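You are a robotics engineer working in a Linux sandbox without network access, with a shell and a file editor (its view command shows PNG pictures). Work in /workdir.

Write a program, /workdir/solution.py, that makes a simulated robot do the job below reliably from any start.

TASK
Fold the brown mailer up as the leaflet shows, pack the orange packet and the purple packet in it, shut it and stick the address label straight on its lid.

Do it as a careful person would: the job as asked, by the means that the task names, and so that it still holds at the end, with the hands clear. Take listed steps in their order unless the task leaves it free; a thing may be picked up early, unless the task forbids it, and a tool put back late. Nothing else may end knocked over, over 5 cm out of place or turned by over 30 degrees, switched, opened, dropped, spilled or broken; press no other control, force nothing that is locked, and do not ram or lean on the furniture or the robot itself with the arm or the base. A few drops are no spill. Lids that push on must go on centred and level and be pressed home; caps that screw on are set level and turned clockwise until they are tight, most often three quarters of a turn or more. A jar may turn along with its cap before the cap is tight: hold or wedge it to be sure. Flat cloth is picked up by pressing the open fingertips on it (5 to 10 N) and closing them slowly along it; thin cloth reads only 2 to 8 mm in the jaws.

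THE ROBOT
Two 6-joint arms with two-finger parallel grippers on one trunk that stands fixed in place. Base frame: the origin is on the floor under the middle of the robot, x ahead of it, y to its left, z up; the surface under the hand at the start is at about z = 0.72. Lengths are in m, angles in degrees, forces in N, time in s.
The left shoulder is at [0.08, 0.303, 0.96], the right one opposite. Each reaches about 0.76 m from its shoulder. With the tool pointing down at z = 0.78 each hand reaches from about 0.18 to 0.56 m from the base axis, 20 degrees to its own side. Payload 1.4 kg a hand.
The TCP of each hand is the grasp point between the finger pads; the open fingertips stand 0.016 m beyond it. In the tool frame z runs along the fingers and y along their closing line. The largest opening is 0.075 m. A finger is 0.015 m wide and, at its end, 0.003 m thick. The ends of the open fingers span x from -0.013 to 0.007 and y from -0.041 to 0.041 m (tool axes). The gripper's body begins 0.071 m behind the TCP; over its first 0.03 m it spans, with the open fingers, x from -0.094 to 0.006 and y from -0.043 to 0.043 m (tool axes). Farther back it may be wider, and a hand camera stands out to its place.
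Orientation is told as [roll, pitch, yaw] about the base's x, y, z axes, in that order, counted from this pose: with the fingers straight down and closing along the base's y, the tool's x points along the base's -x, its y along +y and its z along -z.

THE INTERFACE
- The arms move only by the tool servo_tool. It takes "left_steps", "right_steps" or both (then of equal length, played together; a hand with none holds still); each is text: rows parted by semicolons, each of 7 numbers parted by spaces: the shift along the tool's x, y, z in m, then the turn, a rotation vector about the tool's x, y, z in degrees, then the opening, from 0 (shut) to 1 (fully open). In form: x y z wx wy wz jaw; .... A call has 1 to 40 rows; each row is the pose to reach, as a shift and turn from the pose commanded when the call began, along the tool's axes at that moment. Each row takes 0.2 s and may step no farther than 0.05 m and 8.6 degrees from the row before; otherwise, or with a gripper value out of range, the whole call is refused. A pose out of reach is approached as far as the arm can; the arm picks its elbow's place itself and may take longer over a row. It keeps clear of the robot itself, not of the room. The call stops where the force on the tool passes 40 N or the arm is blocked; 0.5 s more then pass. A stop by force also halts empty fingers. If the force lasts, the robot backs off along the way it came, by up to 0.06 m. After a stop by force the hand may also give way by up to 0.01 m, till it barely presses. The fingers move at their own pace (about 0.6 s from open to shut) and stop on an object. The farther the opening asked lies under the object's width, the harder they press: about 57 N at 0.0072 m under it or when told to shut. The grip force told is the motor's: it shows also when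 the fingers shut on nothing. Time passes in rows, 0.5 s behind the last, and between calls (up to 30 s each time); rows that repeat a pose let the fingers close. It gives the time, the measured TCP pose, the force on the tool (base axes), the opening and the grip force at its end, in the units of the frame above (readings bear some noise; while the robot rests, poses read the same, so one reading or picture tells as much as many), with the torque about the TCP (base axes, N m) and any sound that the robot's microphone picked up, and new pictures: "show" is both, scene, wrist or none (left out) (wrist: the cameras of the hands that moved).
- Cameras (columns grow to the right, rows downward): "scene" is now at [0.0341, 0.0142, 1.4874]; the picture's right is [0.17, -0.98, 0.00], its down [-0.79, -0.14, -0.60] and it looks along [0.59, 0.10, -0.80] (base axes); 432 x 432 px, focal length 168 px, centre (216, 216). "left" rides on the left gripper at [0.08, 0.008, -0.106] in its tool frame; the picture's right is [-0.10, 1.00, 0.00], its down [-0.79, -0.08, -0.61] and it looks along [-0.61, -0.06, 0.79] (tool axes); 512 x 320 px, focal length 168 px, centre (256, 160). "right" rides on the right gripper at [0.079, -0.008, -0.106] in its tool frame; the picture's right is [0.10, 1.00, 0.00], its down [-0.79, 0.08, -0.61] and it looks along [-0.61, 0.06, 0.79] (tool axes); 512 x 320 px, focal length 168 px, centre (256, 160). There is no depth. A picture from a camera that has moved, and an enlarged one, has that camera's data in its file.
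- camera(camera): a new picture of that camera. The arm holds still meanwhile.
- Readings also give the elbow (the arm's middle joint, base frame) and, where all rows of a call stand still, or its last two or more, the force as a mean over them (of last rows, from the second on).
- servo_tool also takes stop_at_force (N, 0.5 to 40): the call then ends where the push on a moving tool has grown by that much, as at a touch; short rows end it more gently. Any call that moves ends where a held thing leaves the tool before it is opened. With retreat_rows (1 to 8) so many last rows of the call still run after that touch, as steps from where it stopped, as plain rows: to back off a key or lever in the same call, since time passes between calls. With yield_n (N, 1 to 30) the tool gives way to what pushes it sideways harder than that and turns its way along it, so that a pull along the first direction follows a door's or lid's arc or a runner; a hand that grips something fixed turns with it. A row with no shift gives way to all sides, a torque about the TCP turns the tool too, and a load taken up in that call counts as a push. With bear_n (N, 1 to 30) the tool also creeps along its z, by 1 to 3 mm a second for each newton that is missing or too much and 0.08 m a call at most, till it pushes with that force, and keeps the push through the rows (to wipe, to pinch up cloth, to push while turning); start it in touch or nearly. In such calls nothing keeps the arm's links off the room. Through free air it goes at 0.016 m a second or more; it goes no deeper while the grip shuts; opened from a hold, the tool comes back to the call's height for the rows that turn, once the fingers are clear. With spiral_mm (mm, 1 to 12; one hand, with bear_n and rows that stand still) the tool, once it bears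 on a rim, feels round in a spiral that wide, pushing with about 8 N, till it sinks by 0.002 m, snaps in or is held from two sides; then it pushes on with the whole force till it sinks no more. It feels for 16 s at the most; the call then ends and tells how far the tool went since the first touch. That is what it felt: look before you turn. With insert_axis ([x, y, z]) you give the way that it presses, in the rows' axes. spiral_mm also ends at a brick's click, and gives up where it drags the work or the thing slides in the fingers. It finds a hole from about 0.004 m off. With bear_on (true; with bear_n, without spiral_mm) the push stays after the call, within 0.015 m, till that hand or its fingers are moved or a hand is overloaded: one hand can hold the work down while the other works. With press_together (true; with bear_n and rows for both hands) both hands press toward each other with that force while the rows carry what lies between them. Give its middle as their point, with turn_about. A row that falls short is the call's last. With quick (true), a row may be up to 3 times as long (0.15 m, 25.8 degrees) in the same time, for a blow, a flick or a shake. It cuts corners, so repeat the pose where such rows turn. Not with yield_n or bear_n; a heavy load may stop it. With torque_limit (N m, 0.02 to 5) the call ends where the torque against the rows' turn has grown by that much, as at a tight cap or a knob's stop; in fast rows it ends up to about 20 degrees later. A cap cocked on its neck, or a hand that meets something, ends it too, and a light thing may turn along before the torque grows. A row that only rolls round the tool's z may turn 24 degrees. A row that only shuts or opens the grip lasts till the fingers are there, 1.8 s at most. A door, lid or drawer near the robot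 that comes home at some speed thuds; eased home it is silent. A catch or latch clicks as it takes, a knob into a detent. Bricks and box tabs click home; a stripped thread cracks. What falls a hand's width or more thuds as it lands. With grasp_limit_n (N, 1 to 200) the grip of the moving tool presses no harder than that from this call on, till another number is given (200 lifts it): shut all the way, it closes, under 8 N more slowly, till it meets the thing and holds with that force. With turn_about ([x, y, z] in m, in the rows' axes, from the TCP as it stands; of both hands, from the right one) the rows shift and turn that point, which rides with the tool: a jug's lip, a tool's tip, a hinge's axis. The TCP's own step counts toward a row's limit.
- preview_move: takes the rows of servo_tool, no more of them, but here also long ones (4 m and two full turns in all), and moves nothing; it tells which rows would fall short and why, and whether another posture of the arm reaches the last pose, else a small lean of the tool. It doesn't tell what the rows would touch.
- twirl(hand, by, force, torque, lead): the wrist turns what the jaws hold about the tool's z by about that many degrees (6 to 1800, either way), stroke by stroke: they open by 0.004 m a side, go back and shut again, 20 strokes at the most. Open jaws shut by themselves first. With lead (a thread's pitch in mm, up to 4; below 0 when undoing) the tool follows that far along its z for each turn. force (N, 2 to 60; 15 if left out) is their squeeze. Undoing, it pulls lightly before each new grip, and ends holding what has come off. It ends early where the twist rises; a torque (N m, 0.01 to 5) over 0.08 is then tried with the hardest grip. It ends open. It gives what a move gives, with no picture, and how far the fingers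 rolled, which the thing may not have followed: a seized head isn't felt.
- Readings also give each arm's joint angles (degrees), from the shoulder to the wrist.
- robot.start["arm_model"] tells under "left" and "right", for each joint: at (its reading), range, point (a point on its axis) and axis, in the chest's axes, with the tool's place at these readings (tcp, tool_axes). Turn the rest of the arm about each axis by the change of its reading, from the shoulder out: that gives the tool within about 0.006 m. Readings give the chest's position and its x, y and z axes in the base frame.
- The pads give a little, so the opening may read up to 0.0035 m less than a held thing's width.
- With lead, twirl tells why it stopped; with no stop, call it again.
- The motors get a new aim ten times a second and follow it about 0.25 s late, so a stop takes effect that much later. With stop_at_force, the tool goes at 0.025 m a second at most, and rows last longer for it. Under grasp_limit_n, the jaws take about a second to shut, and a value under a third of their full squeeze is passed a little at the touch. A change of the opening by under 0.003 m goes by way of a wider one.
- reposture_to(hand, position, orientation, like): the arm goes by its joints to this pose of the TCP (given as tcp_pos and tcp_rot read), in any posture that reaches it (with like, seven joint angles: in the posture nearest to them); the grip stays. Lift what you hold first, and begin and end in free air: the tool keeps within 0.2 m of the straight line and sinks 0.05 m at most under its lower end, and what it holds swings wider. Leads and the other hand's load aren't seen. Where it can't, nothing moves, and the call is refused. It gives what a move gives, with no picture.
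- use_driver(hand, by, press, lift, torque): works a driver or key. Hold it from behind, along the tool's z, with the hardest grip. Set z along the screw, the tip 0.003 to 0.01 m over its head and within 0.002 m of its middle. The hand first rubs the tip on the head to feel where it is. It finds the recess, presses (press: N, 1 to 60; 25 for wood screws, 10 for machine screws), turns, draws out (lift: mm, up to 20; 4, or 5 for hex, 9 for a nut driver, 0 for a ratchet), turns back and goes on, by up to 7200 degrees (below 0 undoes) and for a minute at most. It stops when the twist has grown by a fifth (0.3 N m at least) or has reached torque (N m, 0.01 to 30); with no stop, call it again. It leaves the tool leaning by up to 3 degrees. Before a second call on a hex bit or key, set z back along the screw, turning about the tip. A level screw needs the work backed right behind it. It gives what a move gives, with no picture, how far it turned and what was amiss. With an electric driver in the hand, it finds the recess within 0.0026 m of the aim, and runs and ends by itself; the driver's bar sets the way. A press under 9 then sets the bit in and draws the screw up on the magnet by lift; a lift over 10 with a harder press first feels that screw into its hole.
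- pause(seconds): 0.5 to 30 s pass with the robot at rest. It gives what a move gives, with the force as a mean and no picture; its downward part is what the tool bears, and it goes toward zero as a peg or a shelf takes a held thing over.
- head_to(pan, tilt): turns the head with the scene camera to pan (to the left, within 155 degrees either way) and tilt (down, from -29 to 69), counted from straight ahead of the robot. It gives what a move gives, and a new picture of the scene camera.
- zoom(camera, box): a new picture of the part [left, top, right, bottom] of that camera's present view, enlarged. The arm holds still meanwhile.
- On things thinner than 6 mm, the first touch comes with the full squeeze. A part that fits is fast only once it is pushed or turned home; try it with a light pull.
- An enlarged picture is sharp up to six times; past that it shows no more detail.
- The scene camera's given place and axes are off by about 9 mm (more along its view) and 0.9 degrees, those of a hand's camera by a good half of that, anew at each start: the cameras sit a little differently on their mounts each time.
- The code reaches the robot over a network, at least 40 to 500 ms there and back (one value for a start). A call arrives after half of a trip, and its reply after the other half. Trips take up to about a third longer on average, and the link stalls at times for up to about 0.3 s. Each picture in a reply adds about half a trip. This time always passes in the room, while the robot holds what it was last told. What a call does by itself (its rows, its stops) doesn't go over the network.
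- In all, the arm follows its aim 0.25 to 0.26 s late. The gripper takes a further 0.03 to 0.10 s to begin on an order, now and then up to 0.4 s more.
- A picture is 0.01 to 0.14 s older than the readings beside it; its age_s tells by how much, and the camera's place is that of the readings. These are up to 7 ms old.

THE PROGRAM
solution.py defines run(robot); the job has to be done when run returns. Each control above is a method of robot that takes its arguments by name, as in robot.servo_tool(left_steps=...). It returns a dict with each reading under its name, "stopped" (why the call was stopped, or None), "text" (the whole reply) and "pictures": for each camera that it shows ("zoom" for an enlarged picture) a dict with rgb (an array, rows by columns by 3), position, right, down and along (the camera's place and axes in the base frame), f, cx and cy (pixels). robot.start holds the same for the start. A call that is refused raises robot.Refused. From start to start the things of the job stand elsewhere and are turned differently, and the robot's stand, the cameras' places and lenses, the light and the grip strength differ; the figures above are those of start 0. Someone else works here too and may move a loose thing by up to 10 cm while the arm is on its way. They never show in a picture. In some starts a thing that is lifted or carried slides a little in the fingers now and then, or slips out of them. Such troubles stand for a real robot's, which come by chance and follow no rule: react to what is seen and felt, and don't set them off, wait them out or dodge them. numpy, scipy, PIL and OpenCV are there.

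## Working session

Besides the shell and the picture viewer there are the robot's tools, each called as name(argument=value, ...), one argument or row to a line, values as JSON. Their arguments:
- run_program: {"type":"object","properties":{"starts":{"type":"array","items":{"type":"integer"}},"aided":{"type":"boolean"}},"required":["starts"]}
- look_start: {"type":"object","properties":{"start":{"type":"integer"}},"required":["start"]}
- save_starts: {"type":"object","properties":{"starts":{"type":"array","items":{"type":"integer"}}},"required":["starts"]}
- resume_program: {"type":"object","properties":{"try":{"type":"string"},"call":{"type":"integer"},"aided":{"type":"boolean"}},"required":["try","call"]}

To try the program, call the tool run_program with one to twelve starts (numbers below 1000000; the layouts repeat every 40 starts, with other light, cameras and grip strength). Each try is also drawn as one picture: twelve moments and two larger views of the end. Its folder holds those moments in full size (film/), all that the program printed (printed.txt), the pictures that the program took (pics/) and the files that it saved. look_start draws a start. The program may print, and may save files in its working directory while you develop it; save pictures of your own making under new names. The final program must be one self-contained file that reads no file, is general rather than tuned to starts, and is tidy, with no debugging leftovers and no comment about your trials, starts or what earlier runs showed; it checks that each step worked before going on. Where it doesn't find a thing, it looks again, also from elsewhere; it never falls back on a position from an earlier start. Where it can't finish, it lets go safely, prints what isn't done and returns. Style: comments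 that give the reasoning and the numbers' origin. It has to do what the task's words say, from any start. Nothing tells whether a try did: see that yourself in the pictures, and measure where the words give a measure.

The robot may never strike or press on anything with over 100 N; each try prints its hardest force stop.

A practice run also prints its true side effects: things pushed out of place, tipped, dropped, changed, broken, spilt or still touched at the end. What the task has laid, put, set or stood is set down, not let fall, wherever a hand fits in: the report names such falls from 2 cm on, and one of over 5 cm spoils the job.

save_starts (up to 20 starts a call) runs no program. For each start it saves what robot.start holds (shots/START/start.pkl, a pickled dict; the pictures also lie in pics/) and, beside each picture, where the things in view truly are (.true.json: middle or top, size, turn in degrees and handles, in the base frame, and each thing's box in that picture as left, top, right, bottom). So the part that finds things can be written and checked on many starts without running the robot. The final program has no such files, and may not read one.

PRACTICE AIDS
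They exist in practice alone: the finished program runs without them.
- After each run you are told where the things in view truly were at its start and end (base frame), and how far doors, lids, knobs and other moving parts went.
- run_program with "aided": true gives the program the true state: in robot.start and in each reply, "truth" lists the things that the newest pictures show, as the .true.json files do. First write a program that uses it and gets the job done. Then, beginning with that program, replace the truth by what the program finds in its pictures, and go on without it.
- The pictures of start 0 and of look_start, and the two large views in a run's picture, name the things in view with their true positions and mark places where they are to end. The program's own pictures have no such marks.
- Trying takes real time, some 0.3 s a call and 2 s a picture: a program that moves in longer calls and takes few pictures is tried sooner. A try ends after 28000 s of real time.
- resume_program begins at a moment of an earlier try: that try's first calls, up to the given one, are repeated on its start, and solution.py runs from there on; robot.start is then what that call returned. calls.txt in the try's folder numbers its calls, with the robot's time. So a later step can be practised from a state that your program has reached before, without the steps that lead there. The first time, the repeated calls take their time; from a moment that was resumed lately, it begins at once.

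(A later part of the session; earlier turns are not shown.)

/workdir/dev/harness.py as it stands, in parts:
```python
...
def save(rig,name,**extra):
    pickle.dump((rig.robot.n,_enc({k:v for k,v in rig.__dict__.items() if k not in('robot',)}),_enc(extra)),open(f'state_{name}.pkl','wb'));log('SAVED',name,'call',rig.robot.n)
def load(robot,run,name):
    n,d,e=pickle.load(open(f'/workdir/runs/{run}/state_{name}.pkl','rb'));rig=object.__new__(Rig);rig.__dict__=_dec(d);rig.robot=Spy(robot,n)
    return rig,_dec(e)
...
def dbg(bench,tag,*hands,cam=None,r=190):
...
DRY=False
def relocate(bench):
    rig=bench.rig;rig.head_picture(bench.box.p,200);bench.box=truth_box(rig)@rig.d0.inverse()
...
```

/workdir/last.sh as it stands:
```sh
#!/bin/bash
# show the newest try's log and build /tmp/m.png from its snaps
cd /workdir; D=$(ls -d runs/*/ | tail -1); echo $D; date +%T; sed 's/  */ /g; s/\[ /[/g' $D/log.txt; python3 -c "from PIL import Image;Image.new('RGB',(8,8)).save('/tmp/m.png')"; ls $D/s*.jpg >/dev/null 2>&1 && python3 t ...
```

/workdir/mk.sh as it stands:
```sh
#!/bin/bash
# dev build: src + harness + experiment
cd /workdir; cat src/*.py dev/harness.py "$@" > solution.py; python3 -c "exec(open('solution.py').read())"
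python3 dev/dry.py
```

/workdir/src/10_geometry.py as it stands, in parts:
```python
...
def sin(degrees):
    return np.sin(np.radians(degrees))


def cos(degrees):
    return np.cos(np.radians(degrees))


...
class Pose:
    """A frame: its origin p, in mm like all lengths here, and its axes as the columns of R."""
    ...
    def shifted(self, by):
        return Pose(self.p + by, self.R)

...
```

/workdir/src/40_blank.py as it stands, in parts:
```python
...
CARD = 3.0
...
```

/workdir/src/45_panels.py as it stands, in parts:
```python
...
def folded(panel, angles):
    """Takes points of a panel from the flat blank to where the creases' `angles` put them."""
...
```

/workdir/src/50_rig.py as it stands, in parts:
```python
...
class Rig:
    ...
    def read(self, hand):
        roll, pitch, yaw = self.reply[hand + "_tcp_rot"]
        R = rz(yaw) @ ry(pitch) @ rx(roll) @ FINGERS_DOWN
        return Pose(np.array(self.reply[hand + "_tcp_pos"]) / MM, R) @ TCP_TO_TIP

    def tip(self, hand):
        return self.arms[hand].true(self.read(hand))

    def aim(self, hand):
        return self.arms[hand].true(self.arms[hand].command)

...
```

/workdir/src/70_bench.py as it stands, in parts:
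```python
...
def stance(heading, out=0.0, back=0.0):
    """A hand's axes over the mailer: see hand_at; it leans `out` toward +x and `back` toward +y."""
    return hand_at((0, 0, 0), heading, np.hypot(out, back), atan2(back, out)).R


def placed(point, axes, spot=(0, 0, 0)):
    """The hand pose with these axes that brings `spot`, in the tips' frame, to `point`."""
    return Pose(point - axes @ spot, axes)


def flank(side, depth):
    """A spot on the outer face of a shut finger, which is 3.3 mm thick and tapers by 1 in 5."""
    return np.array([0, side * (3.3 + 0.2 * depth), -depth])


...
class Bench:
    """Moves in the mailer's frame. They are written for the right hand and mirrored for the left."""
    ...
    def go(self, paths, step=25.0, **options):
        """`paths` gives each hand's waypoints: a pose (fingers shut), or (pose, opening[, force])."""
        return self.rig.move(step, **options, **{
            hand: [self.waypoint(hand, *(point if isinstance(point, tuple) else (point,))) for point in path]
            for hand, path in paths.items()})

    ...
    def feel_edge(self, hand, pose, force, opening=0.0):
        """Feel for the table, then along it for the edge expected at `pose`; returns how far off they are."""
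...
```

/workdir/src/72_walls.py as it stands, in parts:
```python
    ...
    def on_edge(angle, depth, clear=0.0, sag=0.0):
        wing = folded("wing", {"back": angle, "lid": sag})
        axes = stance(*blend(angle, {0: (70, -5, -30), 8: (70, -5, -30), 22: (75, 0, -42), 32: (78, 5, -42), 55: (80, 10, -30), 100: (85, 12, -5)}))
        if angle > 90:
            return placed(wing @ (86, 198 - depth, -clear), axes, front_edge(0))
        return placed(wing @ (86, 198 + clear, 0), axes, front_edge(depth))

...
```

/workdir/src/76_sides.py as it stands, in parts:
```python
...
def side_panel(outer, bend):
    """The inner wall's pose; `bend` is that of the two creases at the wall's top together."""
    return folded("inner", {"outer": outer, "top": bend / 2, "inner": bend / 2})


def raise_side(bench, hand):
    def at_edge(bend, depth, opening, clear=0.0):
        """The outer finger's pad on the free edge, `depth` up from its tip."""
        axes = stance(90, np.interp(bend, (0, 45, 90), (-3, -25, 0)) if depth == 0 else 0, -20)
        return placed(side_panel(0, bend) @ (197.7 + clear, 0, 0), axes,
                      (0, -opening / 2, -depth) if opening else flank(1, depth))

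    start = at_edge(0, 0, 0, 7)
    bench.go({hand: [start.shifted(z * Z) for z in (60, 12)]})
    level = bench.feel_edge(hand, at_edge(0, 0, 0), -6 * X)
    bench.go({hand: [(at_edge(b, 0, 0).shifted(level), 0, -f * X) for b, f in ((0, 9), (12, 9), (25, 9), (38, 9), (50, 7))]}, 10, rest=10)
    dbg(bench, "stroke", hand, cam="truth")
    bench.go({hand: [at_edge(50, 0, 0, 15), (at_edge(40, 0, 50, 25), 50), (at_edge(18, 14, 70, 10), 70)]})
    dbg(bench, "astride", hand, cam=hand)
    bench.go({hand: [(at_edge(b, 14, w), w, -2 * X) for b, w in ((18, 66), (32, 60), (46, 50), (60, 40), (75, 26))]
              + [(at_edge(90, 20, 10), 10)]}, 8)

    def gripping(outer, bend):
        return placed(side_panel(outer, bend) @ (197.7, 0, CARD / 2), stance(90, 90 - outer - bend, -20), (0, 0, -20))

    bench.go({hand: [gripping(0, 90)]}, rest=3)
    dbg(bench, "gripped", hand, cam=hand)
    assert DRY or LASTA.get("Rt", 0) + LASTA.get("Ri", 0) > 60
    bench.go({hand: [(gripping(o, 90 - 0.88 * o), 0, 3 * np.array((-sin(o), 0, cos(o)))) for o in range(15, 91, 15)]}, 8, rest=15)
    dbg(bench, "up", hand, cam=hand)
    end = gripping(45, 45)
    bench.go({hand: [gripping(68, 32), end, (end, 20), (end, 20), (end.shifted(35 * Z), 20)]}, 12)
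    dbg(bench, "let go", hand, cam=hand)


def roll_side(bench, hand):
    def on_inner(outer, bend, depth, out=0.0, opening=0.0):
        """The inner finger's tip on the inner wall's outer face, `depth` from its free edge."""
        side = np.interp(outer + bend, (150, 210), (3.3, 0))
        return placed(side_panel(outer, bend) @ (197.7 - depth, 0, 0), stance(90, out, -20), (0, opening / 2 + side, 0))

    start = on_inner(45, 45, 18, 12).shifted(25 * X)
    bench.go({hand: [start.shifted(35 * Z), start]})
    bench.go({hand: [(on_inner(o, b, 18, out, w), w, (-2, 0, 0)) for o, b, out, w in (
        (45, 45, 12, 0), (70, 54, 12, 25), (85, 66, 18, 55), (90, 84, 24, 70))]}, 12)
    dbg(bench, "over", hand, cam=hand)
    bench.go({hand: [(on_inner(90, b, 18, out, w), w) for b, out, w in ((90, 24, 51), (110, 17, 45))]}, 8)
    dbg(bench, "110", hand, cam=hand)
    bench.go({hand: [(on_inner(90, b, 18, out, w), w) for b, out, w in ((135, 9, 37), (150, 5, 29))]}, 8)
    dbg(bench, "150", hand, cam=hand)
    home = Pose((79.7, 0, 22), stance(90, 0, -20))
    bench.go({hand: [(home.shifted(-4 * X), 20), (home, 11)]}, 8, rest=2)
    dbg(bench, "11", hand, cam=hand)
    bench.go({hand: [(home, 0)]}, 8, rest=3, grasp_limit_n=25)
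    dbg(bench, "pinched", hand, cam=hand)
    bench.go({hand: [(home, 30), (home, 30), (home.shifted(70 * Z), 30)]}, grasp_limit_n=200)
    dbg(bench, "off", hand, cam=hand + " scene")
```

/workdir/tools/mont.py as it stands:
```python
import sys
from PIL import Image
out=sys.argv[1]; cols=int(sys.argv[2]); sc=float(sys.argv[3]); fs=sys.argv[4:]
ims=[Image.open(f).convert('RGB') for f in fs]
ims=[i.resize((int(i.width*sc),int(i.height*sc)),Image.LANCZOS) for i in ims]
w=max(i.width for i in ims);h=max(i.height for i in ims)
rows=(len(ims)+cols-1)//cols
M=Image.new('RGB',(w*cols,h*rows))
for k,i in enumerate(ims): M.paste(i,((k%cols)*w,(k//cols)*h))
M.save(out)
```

resume_program(
  try="051_start1",
  call=132,
  aided=true,
)

```text
start 1: the program ran to its end; ended at 332 s after 29 calls; force stops 0; side effects: ord mailer is still touched; picture: runs/053_start1/film.png
truly, at the start (base frame, m): brown mailer middle [0.414, -0.024, 0.721], turned -91.0 degrees; orange packet middle [0.505, 0.259, 0.728], turned 54.0 degrees; brown mailer inside top [0.418, -0.024, 0.723], turned -91.0 degrees; purple packet middle [0.601, 0.2, 0.728], turned 85.0 degrees; address label middle [0.459, -0.368, 0.795], turned -84.0 degrees; brown mailer right front ear middle [0.333, -0.125, 0.721], turned to -0.0 degrees (shut 90.0, open 0.0); pin cap middle [0.38, 0.535, 0.738], turned -47.0 degrees; brown mailer right wall top middle [0.412, -0.166, 0.721], turned to 0.0 degrees (shut 90.0, open 0.0); brown mailer right outer wall middle [0.412, -0.135, 0.721], turned to -0.0 degrees (shut 90.0, open 0.0); brown mailer right inner wall middle [0.411, -0.196, 0.721], turned to 0.0 degrees (shut 90.0, open 0.0); brown mailer front wall middle [0.334, -0.023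, 0.721], turned to 0.0 degrees (shut 90.0, open 0.0); wooden hub middle [0.39, 0.615, 0.746], turned -118.0 degrees; axle cap middle [0.445, 0.534, 0.742], turned 81.0 degrees; brown mailer right back ear middle [0.491, -0.128, 0.721], turned to 0.0 degrees (shut 90.0, open 0.0); bobbin cradle middle [0.465, 0.58, 0.73], turned -90.0 degrees; brown mailer back wall middle [0.494, -0.025, 0.721], turned to -0.0 degrees (shut 90.0, open 0.0)
truly, at the end (base frame, m): brown mailer middle [0.366, -0.014, 0.721], turned -81.0 degrees; orange packet middle [0.505, 0.259, 0.728], turned 54.0 degrees; brown mailer inside top [0.37, -0.013, 0.723], turned -81.0 degrees; purple packet middle [0.601, 0.2, 0.728], turned 85.0 degrees; address label middle [0.459, -0.368, 0.795], turned -84.0 degrees; brown mailer right inner wall middle [0.382, -0.114, 0.789], turned to 67.2 degrees (shut 90.0, open 0.0); brown mailer left outer wall middle [0.348, 0.096, 0.722], turned to 0.1 degrees (shut 90.0, open 0.0); brown mailer front wall middle [0.307, -0.023, 0.748], turned to 75.4 degrees (shut 90.0, open 0.0); brown mailer right wall top middle [0.385, -0.131, 0.767], turned to 17.6 degrees (shut 90.0, open 0.0); brown mailer back wall middle [0.426, -0.004, 0.748], turned to 72.3 degrees (shut 90.0, open 0.0); brown mailer right front ear middle [0.342, -0.103, 0.752], turned to 78.3 degrees (shut 90.0, open 0.0); brown mailer left front ear middle [0.291, 0.078, 0.747], turned to -1.0 degrees (shut 90.0, open 0.0); brown mailer left back ear middle [0.41, 0.097, 0.746], turned to -0.8 degrees (shut 90.0, open 0.0); brown mailer right back ear middle [0.418, -0.092, 0.753], turned to 75.7 degrees (shut 90.0, open 0.0); brown mailer right lid wing middle [0.46, -0.092, 0.824],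 turned to 0.9 degrees (shut 90.0, open 0.0); brown mailer right outer wall middle [0.382, -0.113, 0.743], turned to 50.9 degrees (shut 90.0, open 0.0)
truly, parts that move: brown mailer right front ear turns from 90 (shut) to 0 (open) degrees: -0 at the start, -0 to 90.8 on the way, 78.3 at the end; brown mailer right wall top turns from 90 (shut) to 0 (open) degrees: 0 at the start, -0.2 to 37.2 on the way, 17.6 at the end; brown mailer right outer wall turns from 90 (shut) to 0 (open) degrees: -0 at the start, -0 to 90.5 on the way, 50.9 at the end; brown mailer right inner wall turns from 90 (shut) to 0 (open) degrees: 0 at the start, 0 to 120.9 on the way, 67.2 at the end; brown mailer front wall turns from 90 (shut) to 0 (open) degrees: 0 at the start, 0 to 76.1 on the way, 75.4 at the end; brown mailer right back ear turns from 90 (shut) to 0 (open) degrees: 0 at the start, 0 to 91.2 on the way, 75.7 at the end; brown mailer back wall turns from 90 (shut) to 0 (open) degrees: -0 at the start, -0 to 72.8 on the way, 72.3 at the end; brown mailer left inner wall turns from 90 (shut) to 0 (open) degrees: 1.1 at the start, 1.1 to 1.1 on the way, 1.1 at the end
```

```bash
cd /workdir && ./last.sh 4 0.6
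```

```text
runs/053_start1/
18:19:46
#137 t294 stroke d[0 -0 0] B=73 F=76 Lfe=-1 Rbe=76 Rfe=78 Ri=35 Rt=18 |r [176.6 1.6 44.9] e[19 -6 5] F[6 -2 3]
#139 t297 astride d[0 -0 0] Ri=15 Rt=5 |r [169.6 5.2 8.4] e[0 0 1] F[-1 1 2] w70.0
#142 t302 gripped d[0 -0 0] Ri=70 Rt=21 |r [145.6 6.8 40.4] e[2 0 0] F[0 -1 3] w2.1
#144 t310 up d[0 1 0] B=72 Rbe=88 Rfe=88 Ri=11 Ro=87 Rt=4 |r [76.7 8.1 99.5] e[12 -2 3] F[4 -3 3] w2.1
#146 t314 let go d[1 1 0] Rbe=76 Ri=32 Ro=46 Rt=8 |r [125.5 7.1 113.9] e[1 0 -2] F[-1 0 -3] w19.8
SAVED raised call 146
#149 t318 over d[1 1 0] F=74 Rbe=90 Rfe=90 Ri=62 Ro=90 Rt=18 |r [72.7 3.6 55.7] e[0 1 1] F[0 2 3] w70.7
#151 t320 110 d[1 1 0] Ri=86 Rt=21 |r [64.7 2.3 46.1] e[-2 1 3] F[1 -3 1] w44.4
#153 t322 150 d[1 1 0] Rfe=91 Ri=120 |r [70.4 3.7 31.9] e[-2 4 4] F[3 -3 8] w29.3
#155 t324 11 d[1 1 0] Rt=32 |r [75.7 4.4 29.3] e[-4 4 7] F[2 -6 18] w21.9
#157 t326 pinched d[1 1 0] Rfe=89 Ri=116 Rt=37 |r [75.2 4. 29.5] e[-4 4 7] F[3 -7 18] w21.4
#160 t330 off d[1 1 0] Rbe=76 Rfe=78 Ri=67 Ro=51 Rt=18 |r [79.6 0.3 90.8] e[0 0 -1] F[-1 1 -3] w30.3
SAVED side call 161
```

View /tmp/m.png

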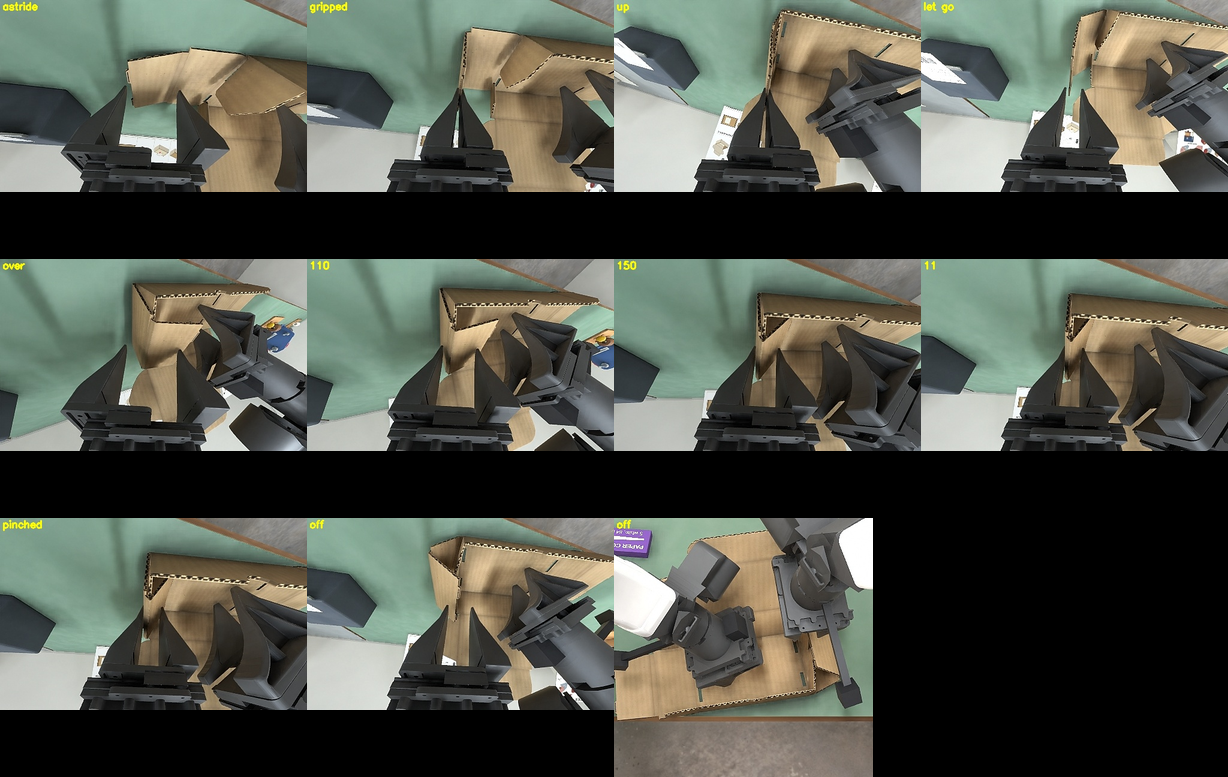

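```bash
cd /workdir && python3 -c "
import cv2,numpy as np
a=[cv2.imread(f'runs/053_start1/s{n:02d}.jpg')[30:210,170:380] for n in (6,8,9)]
cv2.imwrite('/tmp/m.png',cv2.resize(np.hstack(a),None,fx=2.4,fy=2.4,interpolation=cv2.INTER_CUBIC))"; ls runs/053_start1 runs/053_start1/film | tr '\n' ' '
```

```text
runs/053_start1: calls.txt film film.png log.txt pics printed.txt s01.jpg s01.pkl s02.jpg s02.pkl s03.jpg s03.pkl s04.jpg s04.pkl s05.jpg s05.pkl s06.jpg s06.pkl s07.jpg s07.pkl s08.jpg s08.pkl s09.jpg s09.pkl s10.jpg s10.pkl s11.jpg s11.pkl solution.py state_raised.pkl state_side.pkl  runs/053_start1/film: 00_274s.png 01_274s.png 02_290s.png 03_290s.png 04_290s.png 05_310s.png 06_310s.png 07_326s.png 08_326s.png 09_326s.png 10_332s.png 11_332s.png 
```

View /tmp/m.png

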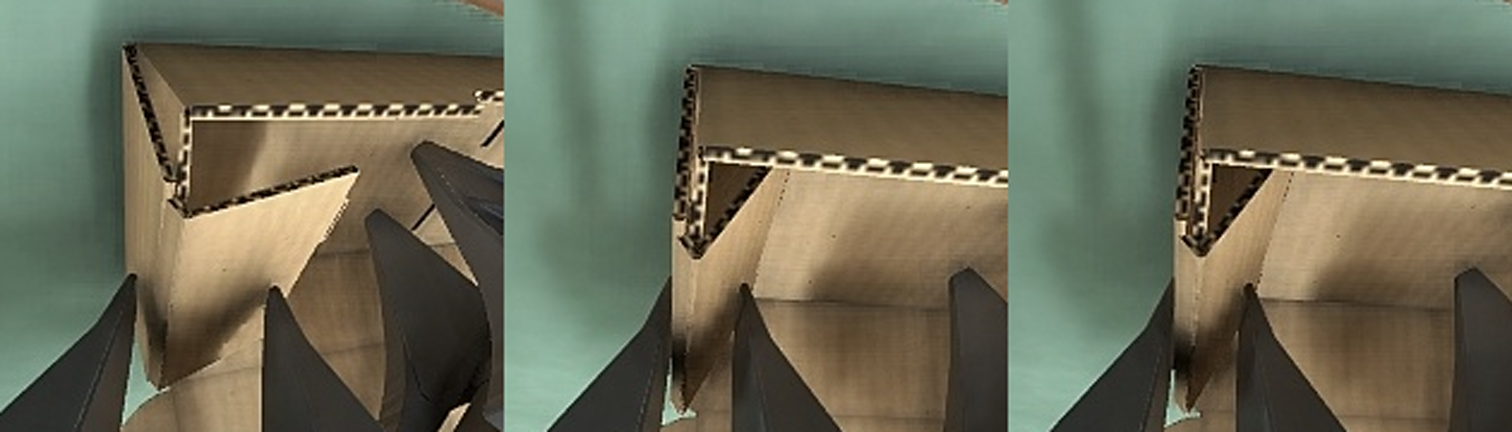

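```bash
cd /workdir
cat >> src/72_walls.py <<'E'
def right_walls(bench, hand):
    """Nudge the front and back walls upright: a crease stays wherever it is left a little under its set."""
    front = [Pose((68, y, z), stance(180, 35, -12)) for y, z in ((-95, 110), (-95, 42), (-57, 42))]
    bench.go({hand: front[:2]})
    bench.go({hand: [(front[2], 0, 2 * Y), (front[2], 0, 2 * Y), front[1]]}, 8)
    back = [Pose((x, y, 125), stance(85, 25, -5)) for x, y in ((150, 0), (150, 120), (100, 120), (100, 58))]
    bench.go({hand: [front[0], *back[:3]]})
    bench.go({hand: [(back[3], 0, -2 * Y), (back[3], 0, -2 * Y), back[2]]}, 12)
    bench.go({hand: back[1::-1]})
    dbg(bench, "righted", hand, cam="truth")


E
cat > dev/e2.py <<'E'
def main(robot):
    rig,e=load(robot,'053_start1','raised');bench=Bench(rig,e['B'])
    right_walls(bench,'right')
    roll_side(bench,'right')
    relocate(bench);save(rig,'side',B=bench.box)
E
sed -i 's/dbg(bench, "\(over\|110\|150\)", hand, cam=hand)/dbg(bench, "\1", hand, cam="truth")/' src/76_sides.py
./mk.sh dev/e2.py
```

```text
dry done
```

resume_program(
  try="053_start1",
  call=146,
  aided=true,
)

```text
start 1: the program ran to its end; ended at 350 s after 21 calls; force stops 0; side effects: ord mailer is still touched; picture: runs/054_start1/film.png
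truly, at the start (base frame, m): brown mailer middle [0.414, -0.024, 0.721], turned -91.0 degrees; orange packet middle [0.505, 0.259, 0.728], turned 54.0 degrees; brown mailer inside top [0.418, -0.024, 0.723], turned -91.0 degrees; purple packet middle [0.601, 0.2, 0.728], turned 85.0 degrees; address label middle [0.459, -0.368, 0.795], turned -84.0 degrees; brown mailer right front ear middle [0.333, -0.125, 0.721], turned to -0.0 degrees (shut 90.0, open 0.0); pin cap middle [0.38, 0.535, 0.738], turned -47.0 degrees; brown mailer right wall top middle [0.412, -0.166, 0.721], turned to 0.0 degrees (shut 90.0, open 0.0); brown mailer right outer wall middle [0.412, -0.135, 0.721], turned to -0.0 degrees (shut 90.0, open 0.0); brown mailer right inner wall middle [0.411, -0.196, 0.721], turned to 0.0 degrees (shut 90.0, open 0.0); brown mailer front wall middle [0.334, -0.023, 0.721], turned to 0.0 degrees (shut 90.0, open 0.0); wooden hub middle [0.39, 0.615, 0.746], turned -118.0 degrees; axle cap middle [0.445, 0.534, 0.742], turned 81.0 degrees; brown mailer right back ear middle [0.491, -0.128, 0.721], turned to 0.0 degrees (shut 90.0, open 0.0); bobbin cradle middle [0.465, 0.58, 0.73], turned -90.0 degrees; brown mailer back wall middle [0.494, -0.025, 0.721], turned to -0.0 degrees (shut 90.0, open 0.0)
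truly, at the end (base frame, m): brown mailer middle [0.366, -0.014, 0.721], turned -81.0 degrees; orange packet middle [0.505, 0.259, 0.728], turned 54.0 degrees; brown mailer inside top [0.37, -0.013, 0.723], turned -81.0 degrees; purple packet middle [0.601, 0.2, 0.728], turned 85.0 degrees; address label middle [0.459, -0.368, 0.795], turned -84.0 degrees; brown mailer right inner wall middle [0.382, -0.112, 0.788], turned to 70.5 degrees (shut 90.0, open 0.0); brown mailer left outer wall middle [0.349, 0.096, 0.722], turned to 0.2 degrees (shut 90.0, open 0.0); brown mailer right wall top middle [0.385, -0.131, 0.768], turned to 18.6 degrees (shut 90.0, open 0.0); brown mailer front wall middle [0.309, -0.023, 0.748], turned to 77.7 degrees (shut 90.0, open 0.0); brown mailer back wall middle [0.425, -0.005, 0.748], turned to 75.6 degrees (shut 90.0, open 0.0); brown mailer right front ear middle [0.344, -0.103, 0.752], turned to 78.3 degrees (shut 90.0, open 0.0); brown mailer right lid wing middle [0.454, -0.093, 0.826], turned to 6.9 degrees (shut 90.0, open 0.0); brown mailer left front ear middle [0.292, 0.078, 0.747], turned to -1.0 degrees (shut 90.0, open 0.0); brown mailer left back ear middle [0.408, 0.097, 0.747], turned to -0.8 degrees (shut 90.0, open 0.0); brown mailer right outer wall middle [0.382, -0.113, 0.743], turned to 51.5 degrees (shut 90.0, open 0.0); brown mailer right back ear middle [0.417, -0.092, 0.752], turned to 75.7 degrees (shut 90.0, open 0.0)
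truly, parts that move: brown mailer right front ear turns from 90 (shut) to 0 (open) degrees: -0 at the start, -0 to 90.1 on the way, 78.3 at the end; brown mailer right wall top turns from 90 (shut) to 0 (open) degrees: 0 at the start, -0.2 to 39.6 on the way, 18.6 at the end; brown mailer right outer wall turns from 90 (shut) to 0 (open) degrees: -0 at the start, -0 to 90.5 on the way, 51.5 at the end; brown mailer right inner wall turns from 90 (shut) to 0 (open) degrees: 0 at the start, 0 to 125.8 on the way, 70.5 at the end; brown mailer front wall turns from 90 (shut) to 0 (open) degrees: 0 at the start, 0 to 80.3 on the way, 77.7 at the end; brown mailer right back ear turns from 90 (shut) to 0 (open) degrees: 0 at the start, 0 to 91.1 on the way, 75.7 at the end; brown mailer back wall turns from 90 (shut) to 0 (open) degrees: -0 at the start, -0 to 78.1 on the way, 75.6 at the end; brown mailer left inner wall turns from 90 (shut) to 0 (open) degrees: 1.1 at the start, 0.7 to 1.1 on the way, 0.7 at the end
```

```bash
cd /workdir && ./last.sh 4 0.7
```

```text
runs/054_start1/
18:34:41
#152 t333 righted d[1 1 0] B=78 F=80 Lid=3 Lw=-12 Ri=32 Rw=7 |r [151. -0.2 123.2] e[1 0 -2] F[1 6 -2]
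#155 t338 over d[1 1 0] B=74 F=77 Rbe=91 Rfe=90 Ri=62 Ro=90 Rt=18 |r [73.1 3.5 55.1] e[0 1 1] F[1 -3 4] w70.5
#157 t340 110 d[1 1 0] Ri=86 Rt=21 |r [65.6 2.5 45.6] e[-1 1 2] F[1 -2 2] w44.9
#159 t342 150 d[1 1 0] Ri=126 Rt=19 |r [71. 3.2 30.4] e[-1 3 3] F[2 -4 5] w26.9
#161 t344 11 d[1 1 0] Ri=124 Rt=37 |r [77. 3.8 27.5] e[-3 4 6] F[1 -3 15] w17.6
#163 t346 pinched d[1 1 0] B=75 Ri=122 Rt=40 |r [77.3 3.6 27.5] e[-2 4 5] F[0 0 16] w16.6
#166 t349 off d[1 1 0] Rbe=76 Rfe=78 Ri=70 Ro=52 Rt=19 |r [80.7 -0.8 89.5] e[1 -1 -2] F[-1 1 -3] w30.0
SAVED side call 167
```

View /tmp/m.png

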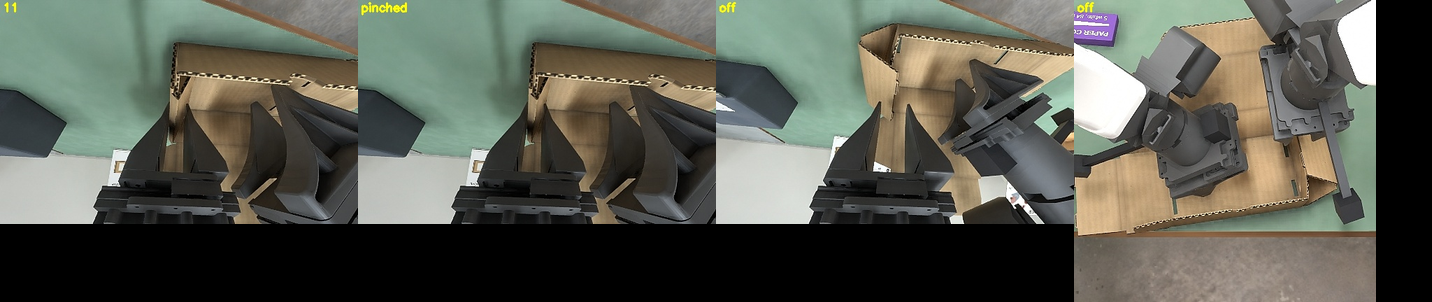

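```bash
cd /workdir && python3 - <<'E'
s=open('src/76_sides.py').read()
a=s.index('    bench.go({hand: [(gripping(o, 90 - 0.88');b=s.index('def roll_side')
s=s[:a]+'''    bench.go({hand: [(gripping(o, 90 - o), 0, 3 * np.array((-sin(o), 0, cos(o)))) for o in range(12, 73, 15)]}, 8, rest=3)
    dbg(bench, "up", hand, cam="truth")

    def at_crease(outer, lean):
        return Pose(folded("outer", {"outer": outer}) @ (138.2, 0, CARD / 2), stance(90, lean, -20))

    deep = at_crease(72, 8)
    bench.go({hand: [gripping(72, 10), (gripping(72, 10), 14), (gripping(72, 10), 14), (deep, 14), deep]}, 10, rest=3)
    dbg(bench, "deep", hand, cam=hand)
    bench.go({hand: [at_crease(o, lean) for o, lean in ((55, 0), (40, -8), (25, -15), (12, -20))]}, 8, rest=8)
    dbg(bench, "creased", hand, cam=hand)
    end = at_crease(36, 0)
    bench.go({hand: [end, (end, 24), (end, 24), (end.shifted(75 * Z), 24)]}, 12)
    dbg(bench, "let go", hand, cam=hand)


'''+s[b:]
s=s.replace("on_inner(45, 45, 18, 12)","on_inner(36, 54, 18, 12)").replace("(45, 45, 12, 0), (70, 54, 12, 25)","(36, 54, 12, 0), (55, 54, 12, 5), (70, 56, 12, 25)").replace('dbg(bench, "astride", hand, cam=hand)','').replace('"gripped", hand, cam=hand','"gripped", hand, cam="truth"')
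open('src/76_sides.py','w').write(s)
E
cat > dev/e2.py <<'E'
def main(robot):
    rig,e=load(robot,'051_start1','held');bench=Bench(rig,e['B'])
    raise_side(bench,'right')
    save(rig,'raised',B=bench.box)
    roll_side(bench,'right')
    relocate(bench);save(rig,'side',B=bench.box)
E
./mk.sh dev/e2.py
```

```text
dry done
```

resume_program(
  try="051_start1",
  call=132,
  aided=true,
)

```text
start 1: the program ran to its end; ended at 319 s after 14 calls; force stops 1, the hardest at 43 N; side effects: ord mailer is still touched; ord mailer right inner is still touched; picture: runs/055_start1/film.png
truly, at the start (base frame, m): brown mailer middle [0.414, -0.024, 0.721], turned -91.0 degrees; orange packet middle [0.505, 0.259, 0.728], turned 54.0 degrees; brown mailer inside top [0.418, -0.024, 0.723], turned -91.0 degrees; purple packet middle [0.601, 0.2, 0.728], turned 85.0 degrees; address label middle [0.459, -0.368, 0.795], turned -84.0 degrees; brown mailer right front ear middle [0.333, -0.125, 0.721], turned to -0.0 degrees (shut 90.0, open 0.0); pin cap middle [0.38, 0.535, 0.738], turned -47.0 degrees; brown mailer right wall top middle [0.412, -0.166, 0.721], turned to 0.0 degrees (shut 90.0, open 0.0); brown mailer right outer wall middle [0.412, -0.135, 0.721], turned to -0.0 degrees (shut 90.0, open 0.0); brown mailer right inner wall middle [0.411, -0.196, 0.721], turned to 0.0 degrees (shut 90.0, open 0.0); brown mailer front wall middle [0.334, -0.023, 0.721], turned to 0.0 degrees (shut 90.0, open 0.0); wooden hub middle [0.39, 0.615, 0.746], turned -118.0 degrees; axle cap middle [0.445, 0.534, 0.742], turned 81.0 degrees; brown mailer right back ear middle [0.491, -0.128, 0.721], turned to 0.0 degrees (shut 90.0, open 0.0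); bobbin cradle middle [0.465, 0.58, 0.73], turned -90.0 degrees; brown mailer back wall middle [0.494, -0.025, 0.721], turned to -0.0 degrees (shut 90.0, open 0.0)
truly, at the end (base frame, m): brown mailer middle [0.367, -0.015, 0.721], turned -81.0 degrees; orange packet middle [0.505, 0.259, 0.728], turned 54.0 degrees; brown mailer inside top [0.371, -0.015, 0.723], turned -81.0 degrees; purple packet middle [0.601, 0.2, 0.728], turned 85.0 degrees; address label middle [0.459, -0.368, 0.795], turned -84.0 degrees; brown mailer right inner wall middle [0.388, -0.149, 0.747], turned to 109.0 degrees (shut 90.0, open 0.0); brown mailer right outer wall middle [0.385, -0.125, 0.721], turned to -0.2 degrees (shut 90.0, open 0.0); brown mailer right wall top middle [0.389, -0.155, 0.721], turned to 2.4 degrees (shut 90.0, open 0.0); brown mailer right front ear middle [0.343, -0.105, 0.752], turned to 78.2 degrees (shut 90.0, open 0.0); brown mailer right back ear middle [0.42, -0.094, 0.753], turned to 75.7 degrees (shut 90.0, open 0.0); brown mailer left outer wall middle [0.349, 0.094, 0.722], turned to 0.1 degrees (shut 90.0, open 0.0); brown mailer front wall middle [0.308, -0.025, 0.748], turned to 75.2 degrees (shut 90.0, open 0.0); brown mailer back wall middle [0.427, -0.006, 0.748], turned to 71.7 degrees (shut 90.0, open 0.0); brown mailer left front ear middle [0.291, 0.076, 0.747], turned to -1.1 degrees (shut 90.0, open 0.0); brown mailer left back ear middle [0.411, 0.096, 0.746], turned to -0.8 degrees (shut 90.0, open 0.0); brown mailer left wall top middle [0.344, 0.125, 0.722], turned to -0.7 degrees (shut 90.0, open 0.0)
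truly, parts that move: brown mailer right front ear turns from 90 (shut) to 0 (open) degrees: -0 at the start, -0 to 81.6 on the way, 78.2 at the end; brown mailer right wall top turns from 90 (shut) to 0 (open) degrees: 0 at the start, -0.2 to 20 on the way, 2.4 at the end; brown mailer right outer wall turns from 90 (shut) to 0 (open) degrees: -0 at the start, -0.2 to 67.1 on the way, -0.2 at the end; brown mailer right inner wall turns from 90 (shut) to 0 (open) degrees: 0 at the start, 0 to 109 on the way, 109 at the end; brown mailer front wall turns from 90 (shut) to 0 (open) degrees: 0 at the start, 0 to 76.1 on the way, 75.2 at the end; brown mailer right back ear turns from 90 (shut) to 0 (open) degrees: 0 at the start, 0 to 80.3 on the way, 75.7 at the end; brown mailer back wall turns from 90 (shut) to 0 (open) degrees: -0 at the start, -0 to 72.8 on the way, 71.7 at the end; brown mailer left inner wall turns from 90 (shut) to 0 (open) degrees: 1.1 at the start, 1.1 to 1.1 on the way, 1.1 at the end
```

```bash
cd /workdir && ./last.sh 4 0.7
```

```text
runs/055_start1/
18:39:52
#137 t294 stroke d[0 -0 0] B=73 F=76 Lfe=-1 Rbe=76 Rfe=78 Ri=33 Rt=18 |r [177.5 1.1 44.2] e[19 -6 5] F[5 -1 1]
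#141 t301 gripped d[0 -0 0] Ri=75 Rt=16 |r [145.5 6.9 40.4] e[2 0 0] F[0 3 3] w2.1
#143 t306 up d[1 1 0] B=72 Rbe=80 Rfe=82 Ri=20 Ro=67 Rt=5 |r [104. 8.7 96.4] e[13 -2 0] F[4 0 1] w2.4
#145 t316 deep d[0 1 0] Rbe=76 Rfe=78 Ri=81 Ro=15 Rt=17 |r [121.8 4.2 54.4] e[22 4 1] F[7 1 5] w7.9
 ! 146 stopped in row 11 (right hand): the force on the tool passed its limit at 43 N (the readings are from after the stop); the commanded pose is now the measured one
EXC AssertionError() [('main', "raise_side(bench,'right')"), ('raise_side', 'bench.go({hand: [at_crease(o, lean) for o, lean in ((55, 0),'), ('go', 'return self.rig.move(step, **options, **{'), ('move', 'stopped = self.send({hand: path[first:first + 40] for hand, ')]
```

View /tmp/m.png

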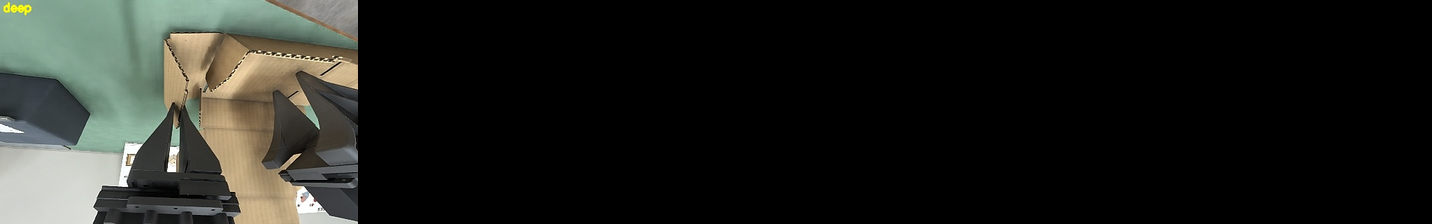

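```bash
cd /workdir
python3 - <<'E'
s=open('src/76_sides.py').read()
a=s.index('    bench.go({hand: [(gripping(o, 90 - o)');b=s.index('def roll_side')
s=s[:a]+'''    bench.go({hand: [(gripping(o, 90 - 0.88 * o), 0, 3 * np.array((-sin(o), 0, cos(o)))) for o in range(15, 91, 15)]}, 8, rest=15)
    dbg(bench, "up", hand, cam="truth")
    end = gripping(45, 45)
    bench.go({hand: [gripping(68, 32), end, (end, 20), (end, 20), (end.shifted(35 * Z), 20)]}, 12)
    dbg(bench, "let go", hand, cam="truth")


'''+s[b:]
s=s.replace("on_inner(36, 54, 18, 12)","on_inner(45, 45, 18, 12)").replace("(36, 54, 12, 0), (55, 54, 12, 5), (70, 56, 12, 25)","(45, 45, 12, 0), (70, 54, 12, 25)")
a=s.index('    def at_edge');b=s.index('    def gripping')
s=s[:a]+'''    def on_edge(outer, bend, clear=0.0):
        axes = stance(90, np.interp(outer + bend, (0, 50), (-3, -32)), -20)
        return placed(side_panel(outer, bend) @ (197.7 + clear, 0, 0), axes, flank(1, 0))

    def astride(bend, depth, opening, clear=0.0):
        """The outer finger's pad on the free edge, `depth` up from its tip."""
        return placed(side_panel(0, bend) @ (197.7 + clear, 0, 0), stance(90, 0, -20), (0, -opening / 2, -depth)), opening

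    bench.go({hand: [on_edge(0, 0, 7).shifted(z * Z) for z in (60, 12)]})
    level = bench.feel_edge(hand, on_edge(0, 0), -6 * X)
    bench.go({hand: [(on_edge(o, b).shifted(level), 0, -f * X) for o, b, f in (
        (0, 0, 5.5), (3, 10, 5.5), (6, 20, 5.5), (8, 30, 7), (8, 45, 7), (8, 58, 5))]}, 10, rest=10)
    dbg(bench, "stroke", hand, cam="truth")
    bench.go({hand: [on_edge(8, 58, 15), astride(40, 0, 50, 25), astride(18, 14, 70, 10)]})
    bench.go({hand: [(*astride(b, 14, w), -2 * X) for b, w in ((18, 66), (32, 60), (46, 50), (60, 40), (75, 26))]
              + [astride(90, 20, 10)]}, 8)

'''+s[b:]
s=s.replace('"top": bend / 2, "inner": bend / 2','"top": top, "inner": bend - top').replace('''    return folded("inner"''','''    top = min(0.8 * bend, 80)
    return folded("inner"''')
open('src/76_sides.py','w').write(s)
E
./mk.sh dev/e2.py
```

```text
dry done
```

resume_program(
  try="051_start1",
  call=132,
  aided=true,
)

```text
start 1: the program ran to its end; ended at 303 s after 9 calls; force stops 0; side effects: ord mailer is still touched; picture: runs/056_start1/film.png
truly, at the start (base frame, m): brown mailer middle [0.414, -0.024, 0.721], turned -91.0 degrees; orange packet middle [0.505, 0.259, 0.728], turned 54.0 degrees; brown mailer inside top [0.418, -0.024, 0.723], turned -91.0 degrees; purple packet middle [0.601, 0.2, 0.728], turned 85.0 degrees; address label middle [0.459, -0.368, 0.795], turned -84.0 degrees; brown mailer right front ear middle [0.333, -0.125, 0.721], turned to -0.0 degrees (shut 90.0, open 0.0); pin cap middle [0.38, 0.535, 0.738], turned -47.0 degrees; brown mailer right wall top middle [0.412, -0.166, 0.721], turned to 0.0 degrees (shut 90.0, open 0.0); brown mailer right outer wall middle [0.412,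 -0.135, 0.721], turned to -0.0 degrees (shut 90.0, open 0.0); brown mailer right inner wall middle [0.411, -0.196, 0.721], turned to 0.0 degrees (shut 90.0, open 0.0); brown mailer front wall middle [0.334, -0.023, 0.721], turned to 0.0 degrees (shut 90.0, open 0.0); wooden hub middle [0.39, 0.615, 0.746], turned -118.0 degrees; axle cap middle [0.445, 0.534, 0.742], turned 81.0 degrees; brown mailer right back ear middle [0.491, -0.128, 0.721], turned to 0.0 degrees (shut 90.0, open 0.0); bobbin cradle middle [0.465, 0.58, 0.73], turned -90.0 degrees; brown mailer back wall middle [0.494, -0.025, 0.721], turned to -0.0 degrees (shut 90.0, open 0.0)
truly, at the end (base frame, m): brown mailer middle [0.365, -0.013, 0.721], turned -81.0 degrees; orange packet middle [0.505, 0.259, 0.728], turned 54.0 degrees; brown mailer inside top [0.369, -0.013, 0.723], turned -81.0 degrees; purple packet middle [0.601, 0.2, 0.728], turned 85.0 degrees; address label middle [0.459, -0.368, 0.795], turned -84.0 degrees; brown mailer right wall top middle [0.387, -0.154, 0.722], turned to 3.0 degrees (shut 90.0, open 0.0); brown mailer right outer wall middle [0.382, -0.123, 0.721], turned to 0.0 degrees (shut 90.0, open 0.0); brown mailer right inner wall middle [0.392, -0.183, 0.723], turned to -1.3 degrees (shut 90.0, open 0.0); brown mailer right back ear middle [0.417, -0.092, 0.753], turned to 75.7 degrees (shut 90.0, open 0.0); brown mailer left outer wall middle [0.348, 0.096, 0.722], turned to 0.1 degrees (shut 90.0, open 0.0); brown mailer right front ear middle [0.342, -0.103, 0.752], turned to 78.2 degrees (shut 90.0, open 0.0); brown mailer front wall middle [0.307, -0.023, 0.748], turned to 76.1 degrees (shut 90.0, open 0.0); brown mailer back wall middle [0.425, -0.004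, 0.748], turned to 72.8 degrees (shut 90.0, open 0.0); brown mailer left front ear middle [0.291, 0.079, 0.747], turned to -1.1 degrees (shut 90.0, open 0.0); brown mailer left back ear middle [0.409, 0.098, 0.746], turned to -0.8 degrees (shut 90.0, open 0.0); brown mailer right lid wing middle [0.458, -0.092, 0.824], turned to 1.0 degrees (shut 90.0, open 0.0)
truly, parts that move: brown mailer right front ear turns from 90 (shut) to 0 (open) degrees: -0 at the start, -0 to 78.3 on the way, 78.2 at the end; brown mailer right wall top turns from 90 (shut) to 0 (open) degrees: 0 at the start, -0.2 to 3 on the way, 3 at the end; brown mailer right outer wall turns from 90 (shut) to 0 (open) degrees: -0 at the start, -0 to 0.1 on the way, 0 at the end; brown mailer right inner wall turns from 90 (shut) to 0 (open) degrees: 0 at the start, -1.3 to 0.1 on the way, -1.3 at the end; brown mailer front wall turns from 90 (shut) to 0 (open) degrees: 0 at the start, 0 to 76.1 on the way, 76.1 at the end; brown mailer right back ear turns from 90 (shut) to 0 (open) degrees: 0 at the start, 0 to 75.7 on the way, 75.7 at the end; brown mailer back wall turns from 90 (shut) to 0 (open) degrees: -0 at the start, -0 to 72.8 on the way, 72.8 at the end; brown mailer left inner wall turns from 90 (shut) to 0 (open) degrees: 1.1 at the start, 1.1 to 1.1 on the way, 1.1 at the end
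```

```bash
cd /workdir && ./last.sh 4 0.7
```

```text
runs/056_start1/
18:45:30
#137 t295 stroke d[0 -0 0] B=73 F=76 Lfe=-1 Rbe=76 Rfe=78 Ri=-1 Rt=3 |r [148. 5.9 57.4] e[-1 1 0] F[0 0 0]
#141 t302 gripped d[0 -0 0] |r [140.6 7.4 41.4] e[0 1 0] F[0 0 1]
EXC AssertionError() [('main', "raise_side(bench,'right')"), ('raise_side', 'assert DRY or LASTA.get("Rt", 0) + LASTA.get("Ri", 0) > 60')]
```

View /tmp/m.png

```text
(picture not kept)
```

```bash
cd /workdir && python3 - <<'E'
s=open('src/76_sides.py').read()
s=s.replace("(0, 0, 5.5), (3, 10, 5.5), (6, 20, 5.5), (8, 30, 7), (8, 45, 7), (8, 58, 5))]}, 10, rest=10)","(0, 0, 6), (3, 11, 6), (6, 22, 6.5), (6, 34, 10), (6, 46, 9), (6, 56, 7))]}, 30, rest=10)")
open('src/76_sides.py','w').write(s)
E
./mk.sh dev/e2.py
```

```text
dry done
```

resume_program(
  try="051_start1",
  call=132,
  aided=true,
)

```text
start 1: the program ran to its end; ended at 302 s after 9 calls; force stops 0; side effects: ord mailer is still touched; picture: runs/057_start1/film.png
truly, at the start (base frame, m): brown mailer middle [0.414, -0.024, 0.721], turned -91.0 degrees; orange packet middle [0.505, 0.259, 0.728], turned 54.0 degrees; brown mailer inside top [0.418, -0.024, 0.723], turned -91.0 degrees; purple packet middle [0.601, 0.2, 0.728], turned 85.0 degrees; address label middle [0.459, -0.368, 0.795], turned -84.0 degrees; brown mailer right front ear middle [0.333, -0.125, 0.721], turned to -0.0 degrees (shut 90.0, open 0.0); pin cap middle [0.38, 0.535, 0.738], turned -47.0 degrees; brown mailer right wall top middle [0.412, -0.166, 0.721], turned to 0.0 degrees (shut 90.0, open 0.0); brown mailer right outer wall middle [0.412, -0.135, 0.721], turned to -0.0 degrees (shut 90.0, open 0.0); brown mailer right inner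 wall middle [0.411, -0.196, 0.721], turned to 0.0 degrees (shut 90.0, open 0.0); brown mailer front wall middle [0.334, -0.023, 0.721], turned to 0.0 degrees (shut 90.0, open 0.0); wooden hub middle [0.39, 0.615, 0.746], turned -118.0 degrees; axle cap middle [0.445, 0.534, 0.742], turned 81.0 degrees; brown mailer right back ear middle [0.491, -0.128, 0.721], turned to 0.0 degrees (shut 90.0, open 0.0); bobbin cradle middle [0.465, 0.58, 0.73], turned -90.0 degrees; brown mailer back wall middle [0.494, -0.025, 0.721], turned to -0.0 degrees (shut 90.0, open 0.0)
truly, at the end (base frame, m): brown mailer middle [0.365, -0.013, 0.721], turned -81.0 degrees; orange packet middle [0.505, 0.259, 0.728], turned 54.0 degrees; brown mailer inside top [0.369, -0.013, 0.723], turned -81.0 degrees; purple packet middle [0.601, 0.2, 0.728], turned 85.0 degrees; address label middle [0.459, -0.368, 0.795], turned -84.0 degrees; brown mailer right wall top middle [0.387, -0.154, 0.722], turned to 4.4 degrees (shut 90.0, open 0.0); brown mailer right inner wall middle [0.392, -0.183, 0.726], turned to 4.0 degrees (shut 90.0, open 0.0); brown mailer right outer wall middle [0.382, -0.123, 0.721], turned to 0.0 degrees (shut 90.0, open 0.0); brown mailer right back ear middle [0.417, -0.092, 0.753], turned to 75.7 degrees (shut 90.0, open 0.0); brown mailer left outer wall middle [0.348, 0.096, 0.722], turned to 0.1 degrees (shut 90.0, open 0.0); brown mailer right front ear middle [0.342, -0.103, 0.752], turned to 78.2 degrees (shut 90.0, open 0.0); brown mailer front wall middle [0.307, -0.023, 0.748], turned to 76.1 degrees (shut 90.0, open 0.0); brown mailer back wall middle [0.425, -0.004, 0.748], turned to 72.8 degrees (shut 90.0, open 0.0); brown mailer left front ear middle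 [0.291, 0.079, 0.747], turned to -1.1 degrees (shut 90.0, open 0.0); brown mailer left back ear middle [0.409, 0.098, 0.746], turned to -0.8 degrees (shut 90.0, open 0.0); brown mailer left wall top middle [0.343, 0.127, 0.722], turned to -0.7 degrees (shut 90.0, open 0.0)
truly, parts that move: brown mailer right front ear turns from 90 (shut) to 0 (open) degrees: -0 at the start, -0 to 78.3 on the way, 78.2 at the end; brown mailer right wall top turns from 90 (shut) to 0 (open) degrees: 0 at the start, -0.2 to 4.4 on the way, 4.4 at the end; brown mailer right outer wall turns from 90 (shut) to 0 (open) degrees: -0 at the start, -0 to 0.1 on the way, 0 at the end; brown mailer right inner wall turns from 90 (shut) to 0 (open) degrees: 0 at the start, 0 to 4 on the way, 4 at the end; brown mailer front wall turns from 90 (shut) to 0 (open) degrees: 0 at the start, 0 to 76.1 on the way, 76.1 at the end; brown mailer right back ear turns from 90 (shut) to 0 (open) degrees: 0 at the start, 0 to 75.7 on the way, 75.7 at the end; brown mailer back wall turns from 90 (shut) to 0 (open) degrees: -0 at the start, -0 to 72.8 on the way, 72.8 at the end; brown mailer left inner wall turns from 90 (shut) to 0 (open) degrees: 1.1 at the start, 1.1 to 1.1 on the way, 1.1 at the end
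```

```bash
cd /workdir && ./last.sh 4 0.7
```

```text
runs/057_start1/
18:50:58
#137 t294 stroke d[0 -0 0] B=73 F=76 Lfe=-1 Rbe=76 Rfe=78 Ri=3 Rt=3 |r [147. 7.6 52.8] e[-1 0 1] F[1 -2 0]
#141 t302 gripped d[0 -0 0] Ri=4 Rt=4 |r [140.8 7.2 41.1] e[0 0 -1] F[-1 3 -1]
EXC AssertionError() [('main', "raise_side(bench,'right')"), ('raise_side', 'assert DRY or LASTA.get("Rt", 0) + LASTA.get("Ri", 0) > 60')]
```

```bash
cd /workdir && python3 - <<'E'
s=open('src/76_sides.py').read()
a=s.index('    bench.go({hand: [on_edge(0, 0, 7)');b=s.index('    bench.go({hand: [on_edge(8, 58, 15)')
s=s[:a]+'''    for _ in range(5):
        bench.go({hand: [on_edge(0, 0, 9).shifted(z * Z) for z in (50, 12)]})
        level = bench.feel_edge(hand, on_edge(0, 0), -5 * X)
        bench.go({hand: [(on_edge(o, b).shifted(level), 0, -f * X) for o, b, f in (
            (0, 0, 5.5), (3, 10, 5.5), (6, 20, 5.5), (8, 30, 7), (8, 45, 7), (8, 58, 5))]}, 10, rest=10)
        dbg(bench, "stroke", hand, cam="truth")
        if DRY or np.linalg.norm(bench.rig.tip(hand).p - bench.rig.aim(hand).p) > 5:
            break
'''+s[b:]
open('src/76_sides.py','w').write(s)
E
./mk.sh dev/e2.py
```

```text
dry done
```

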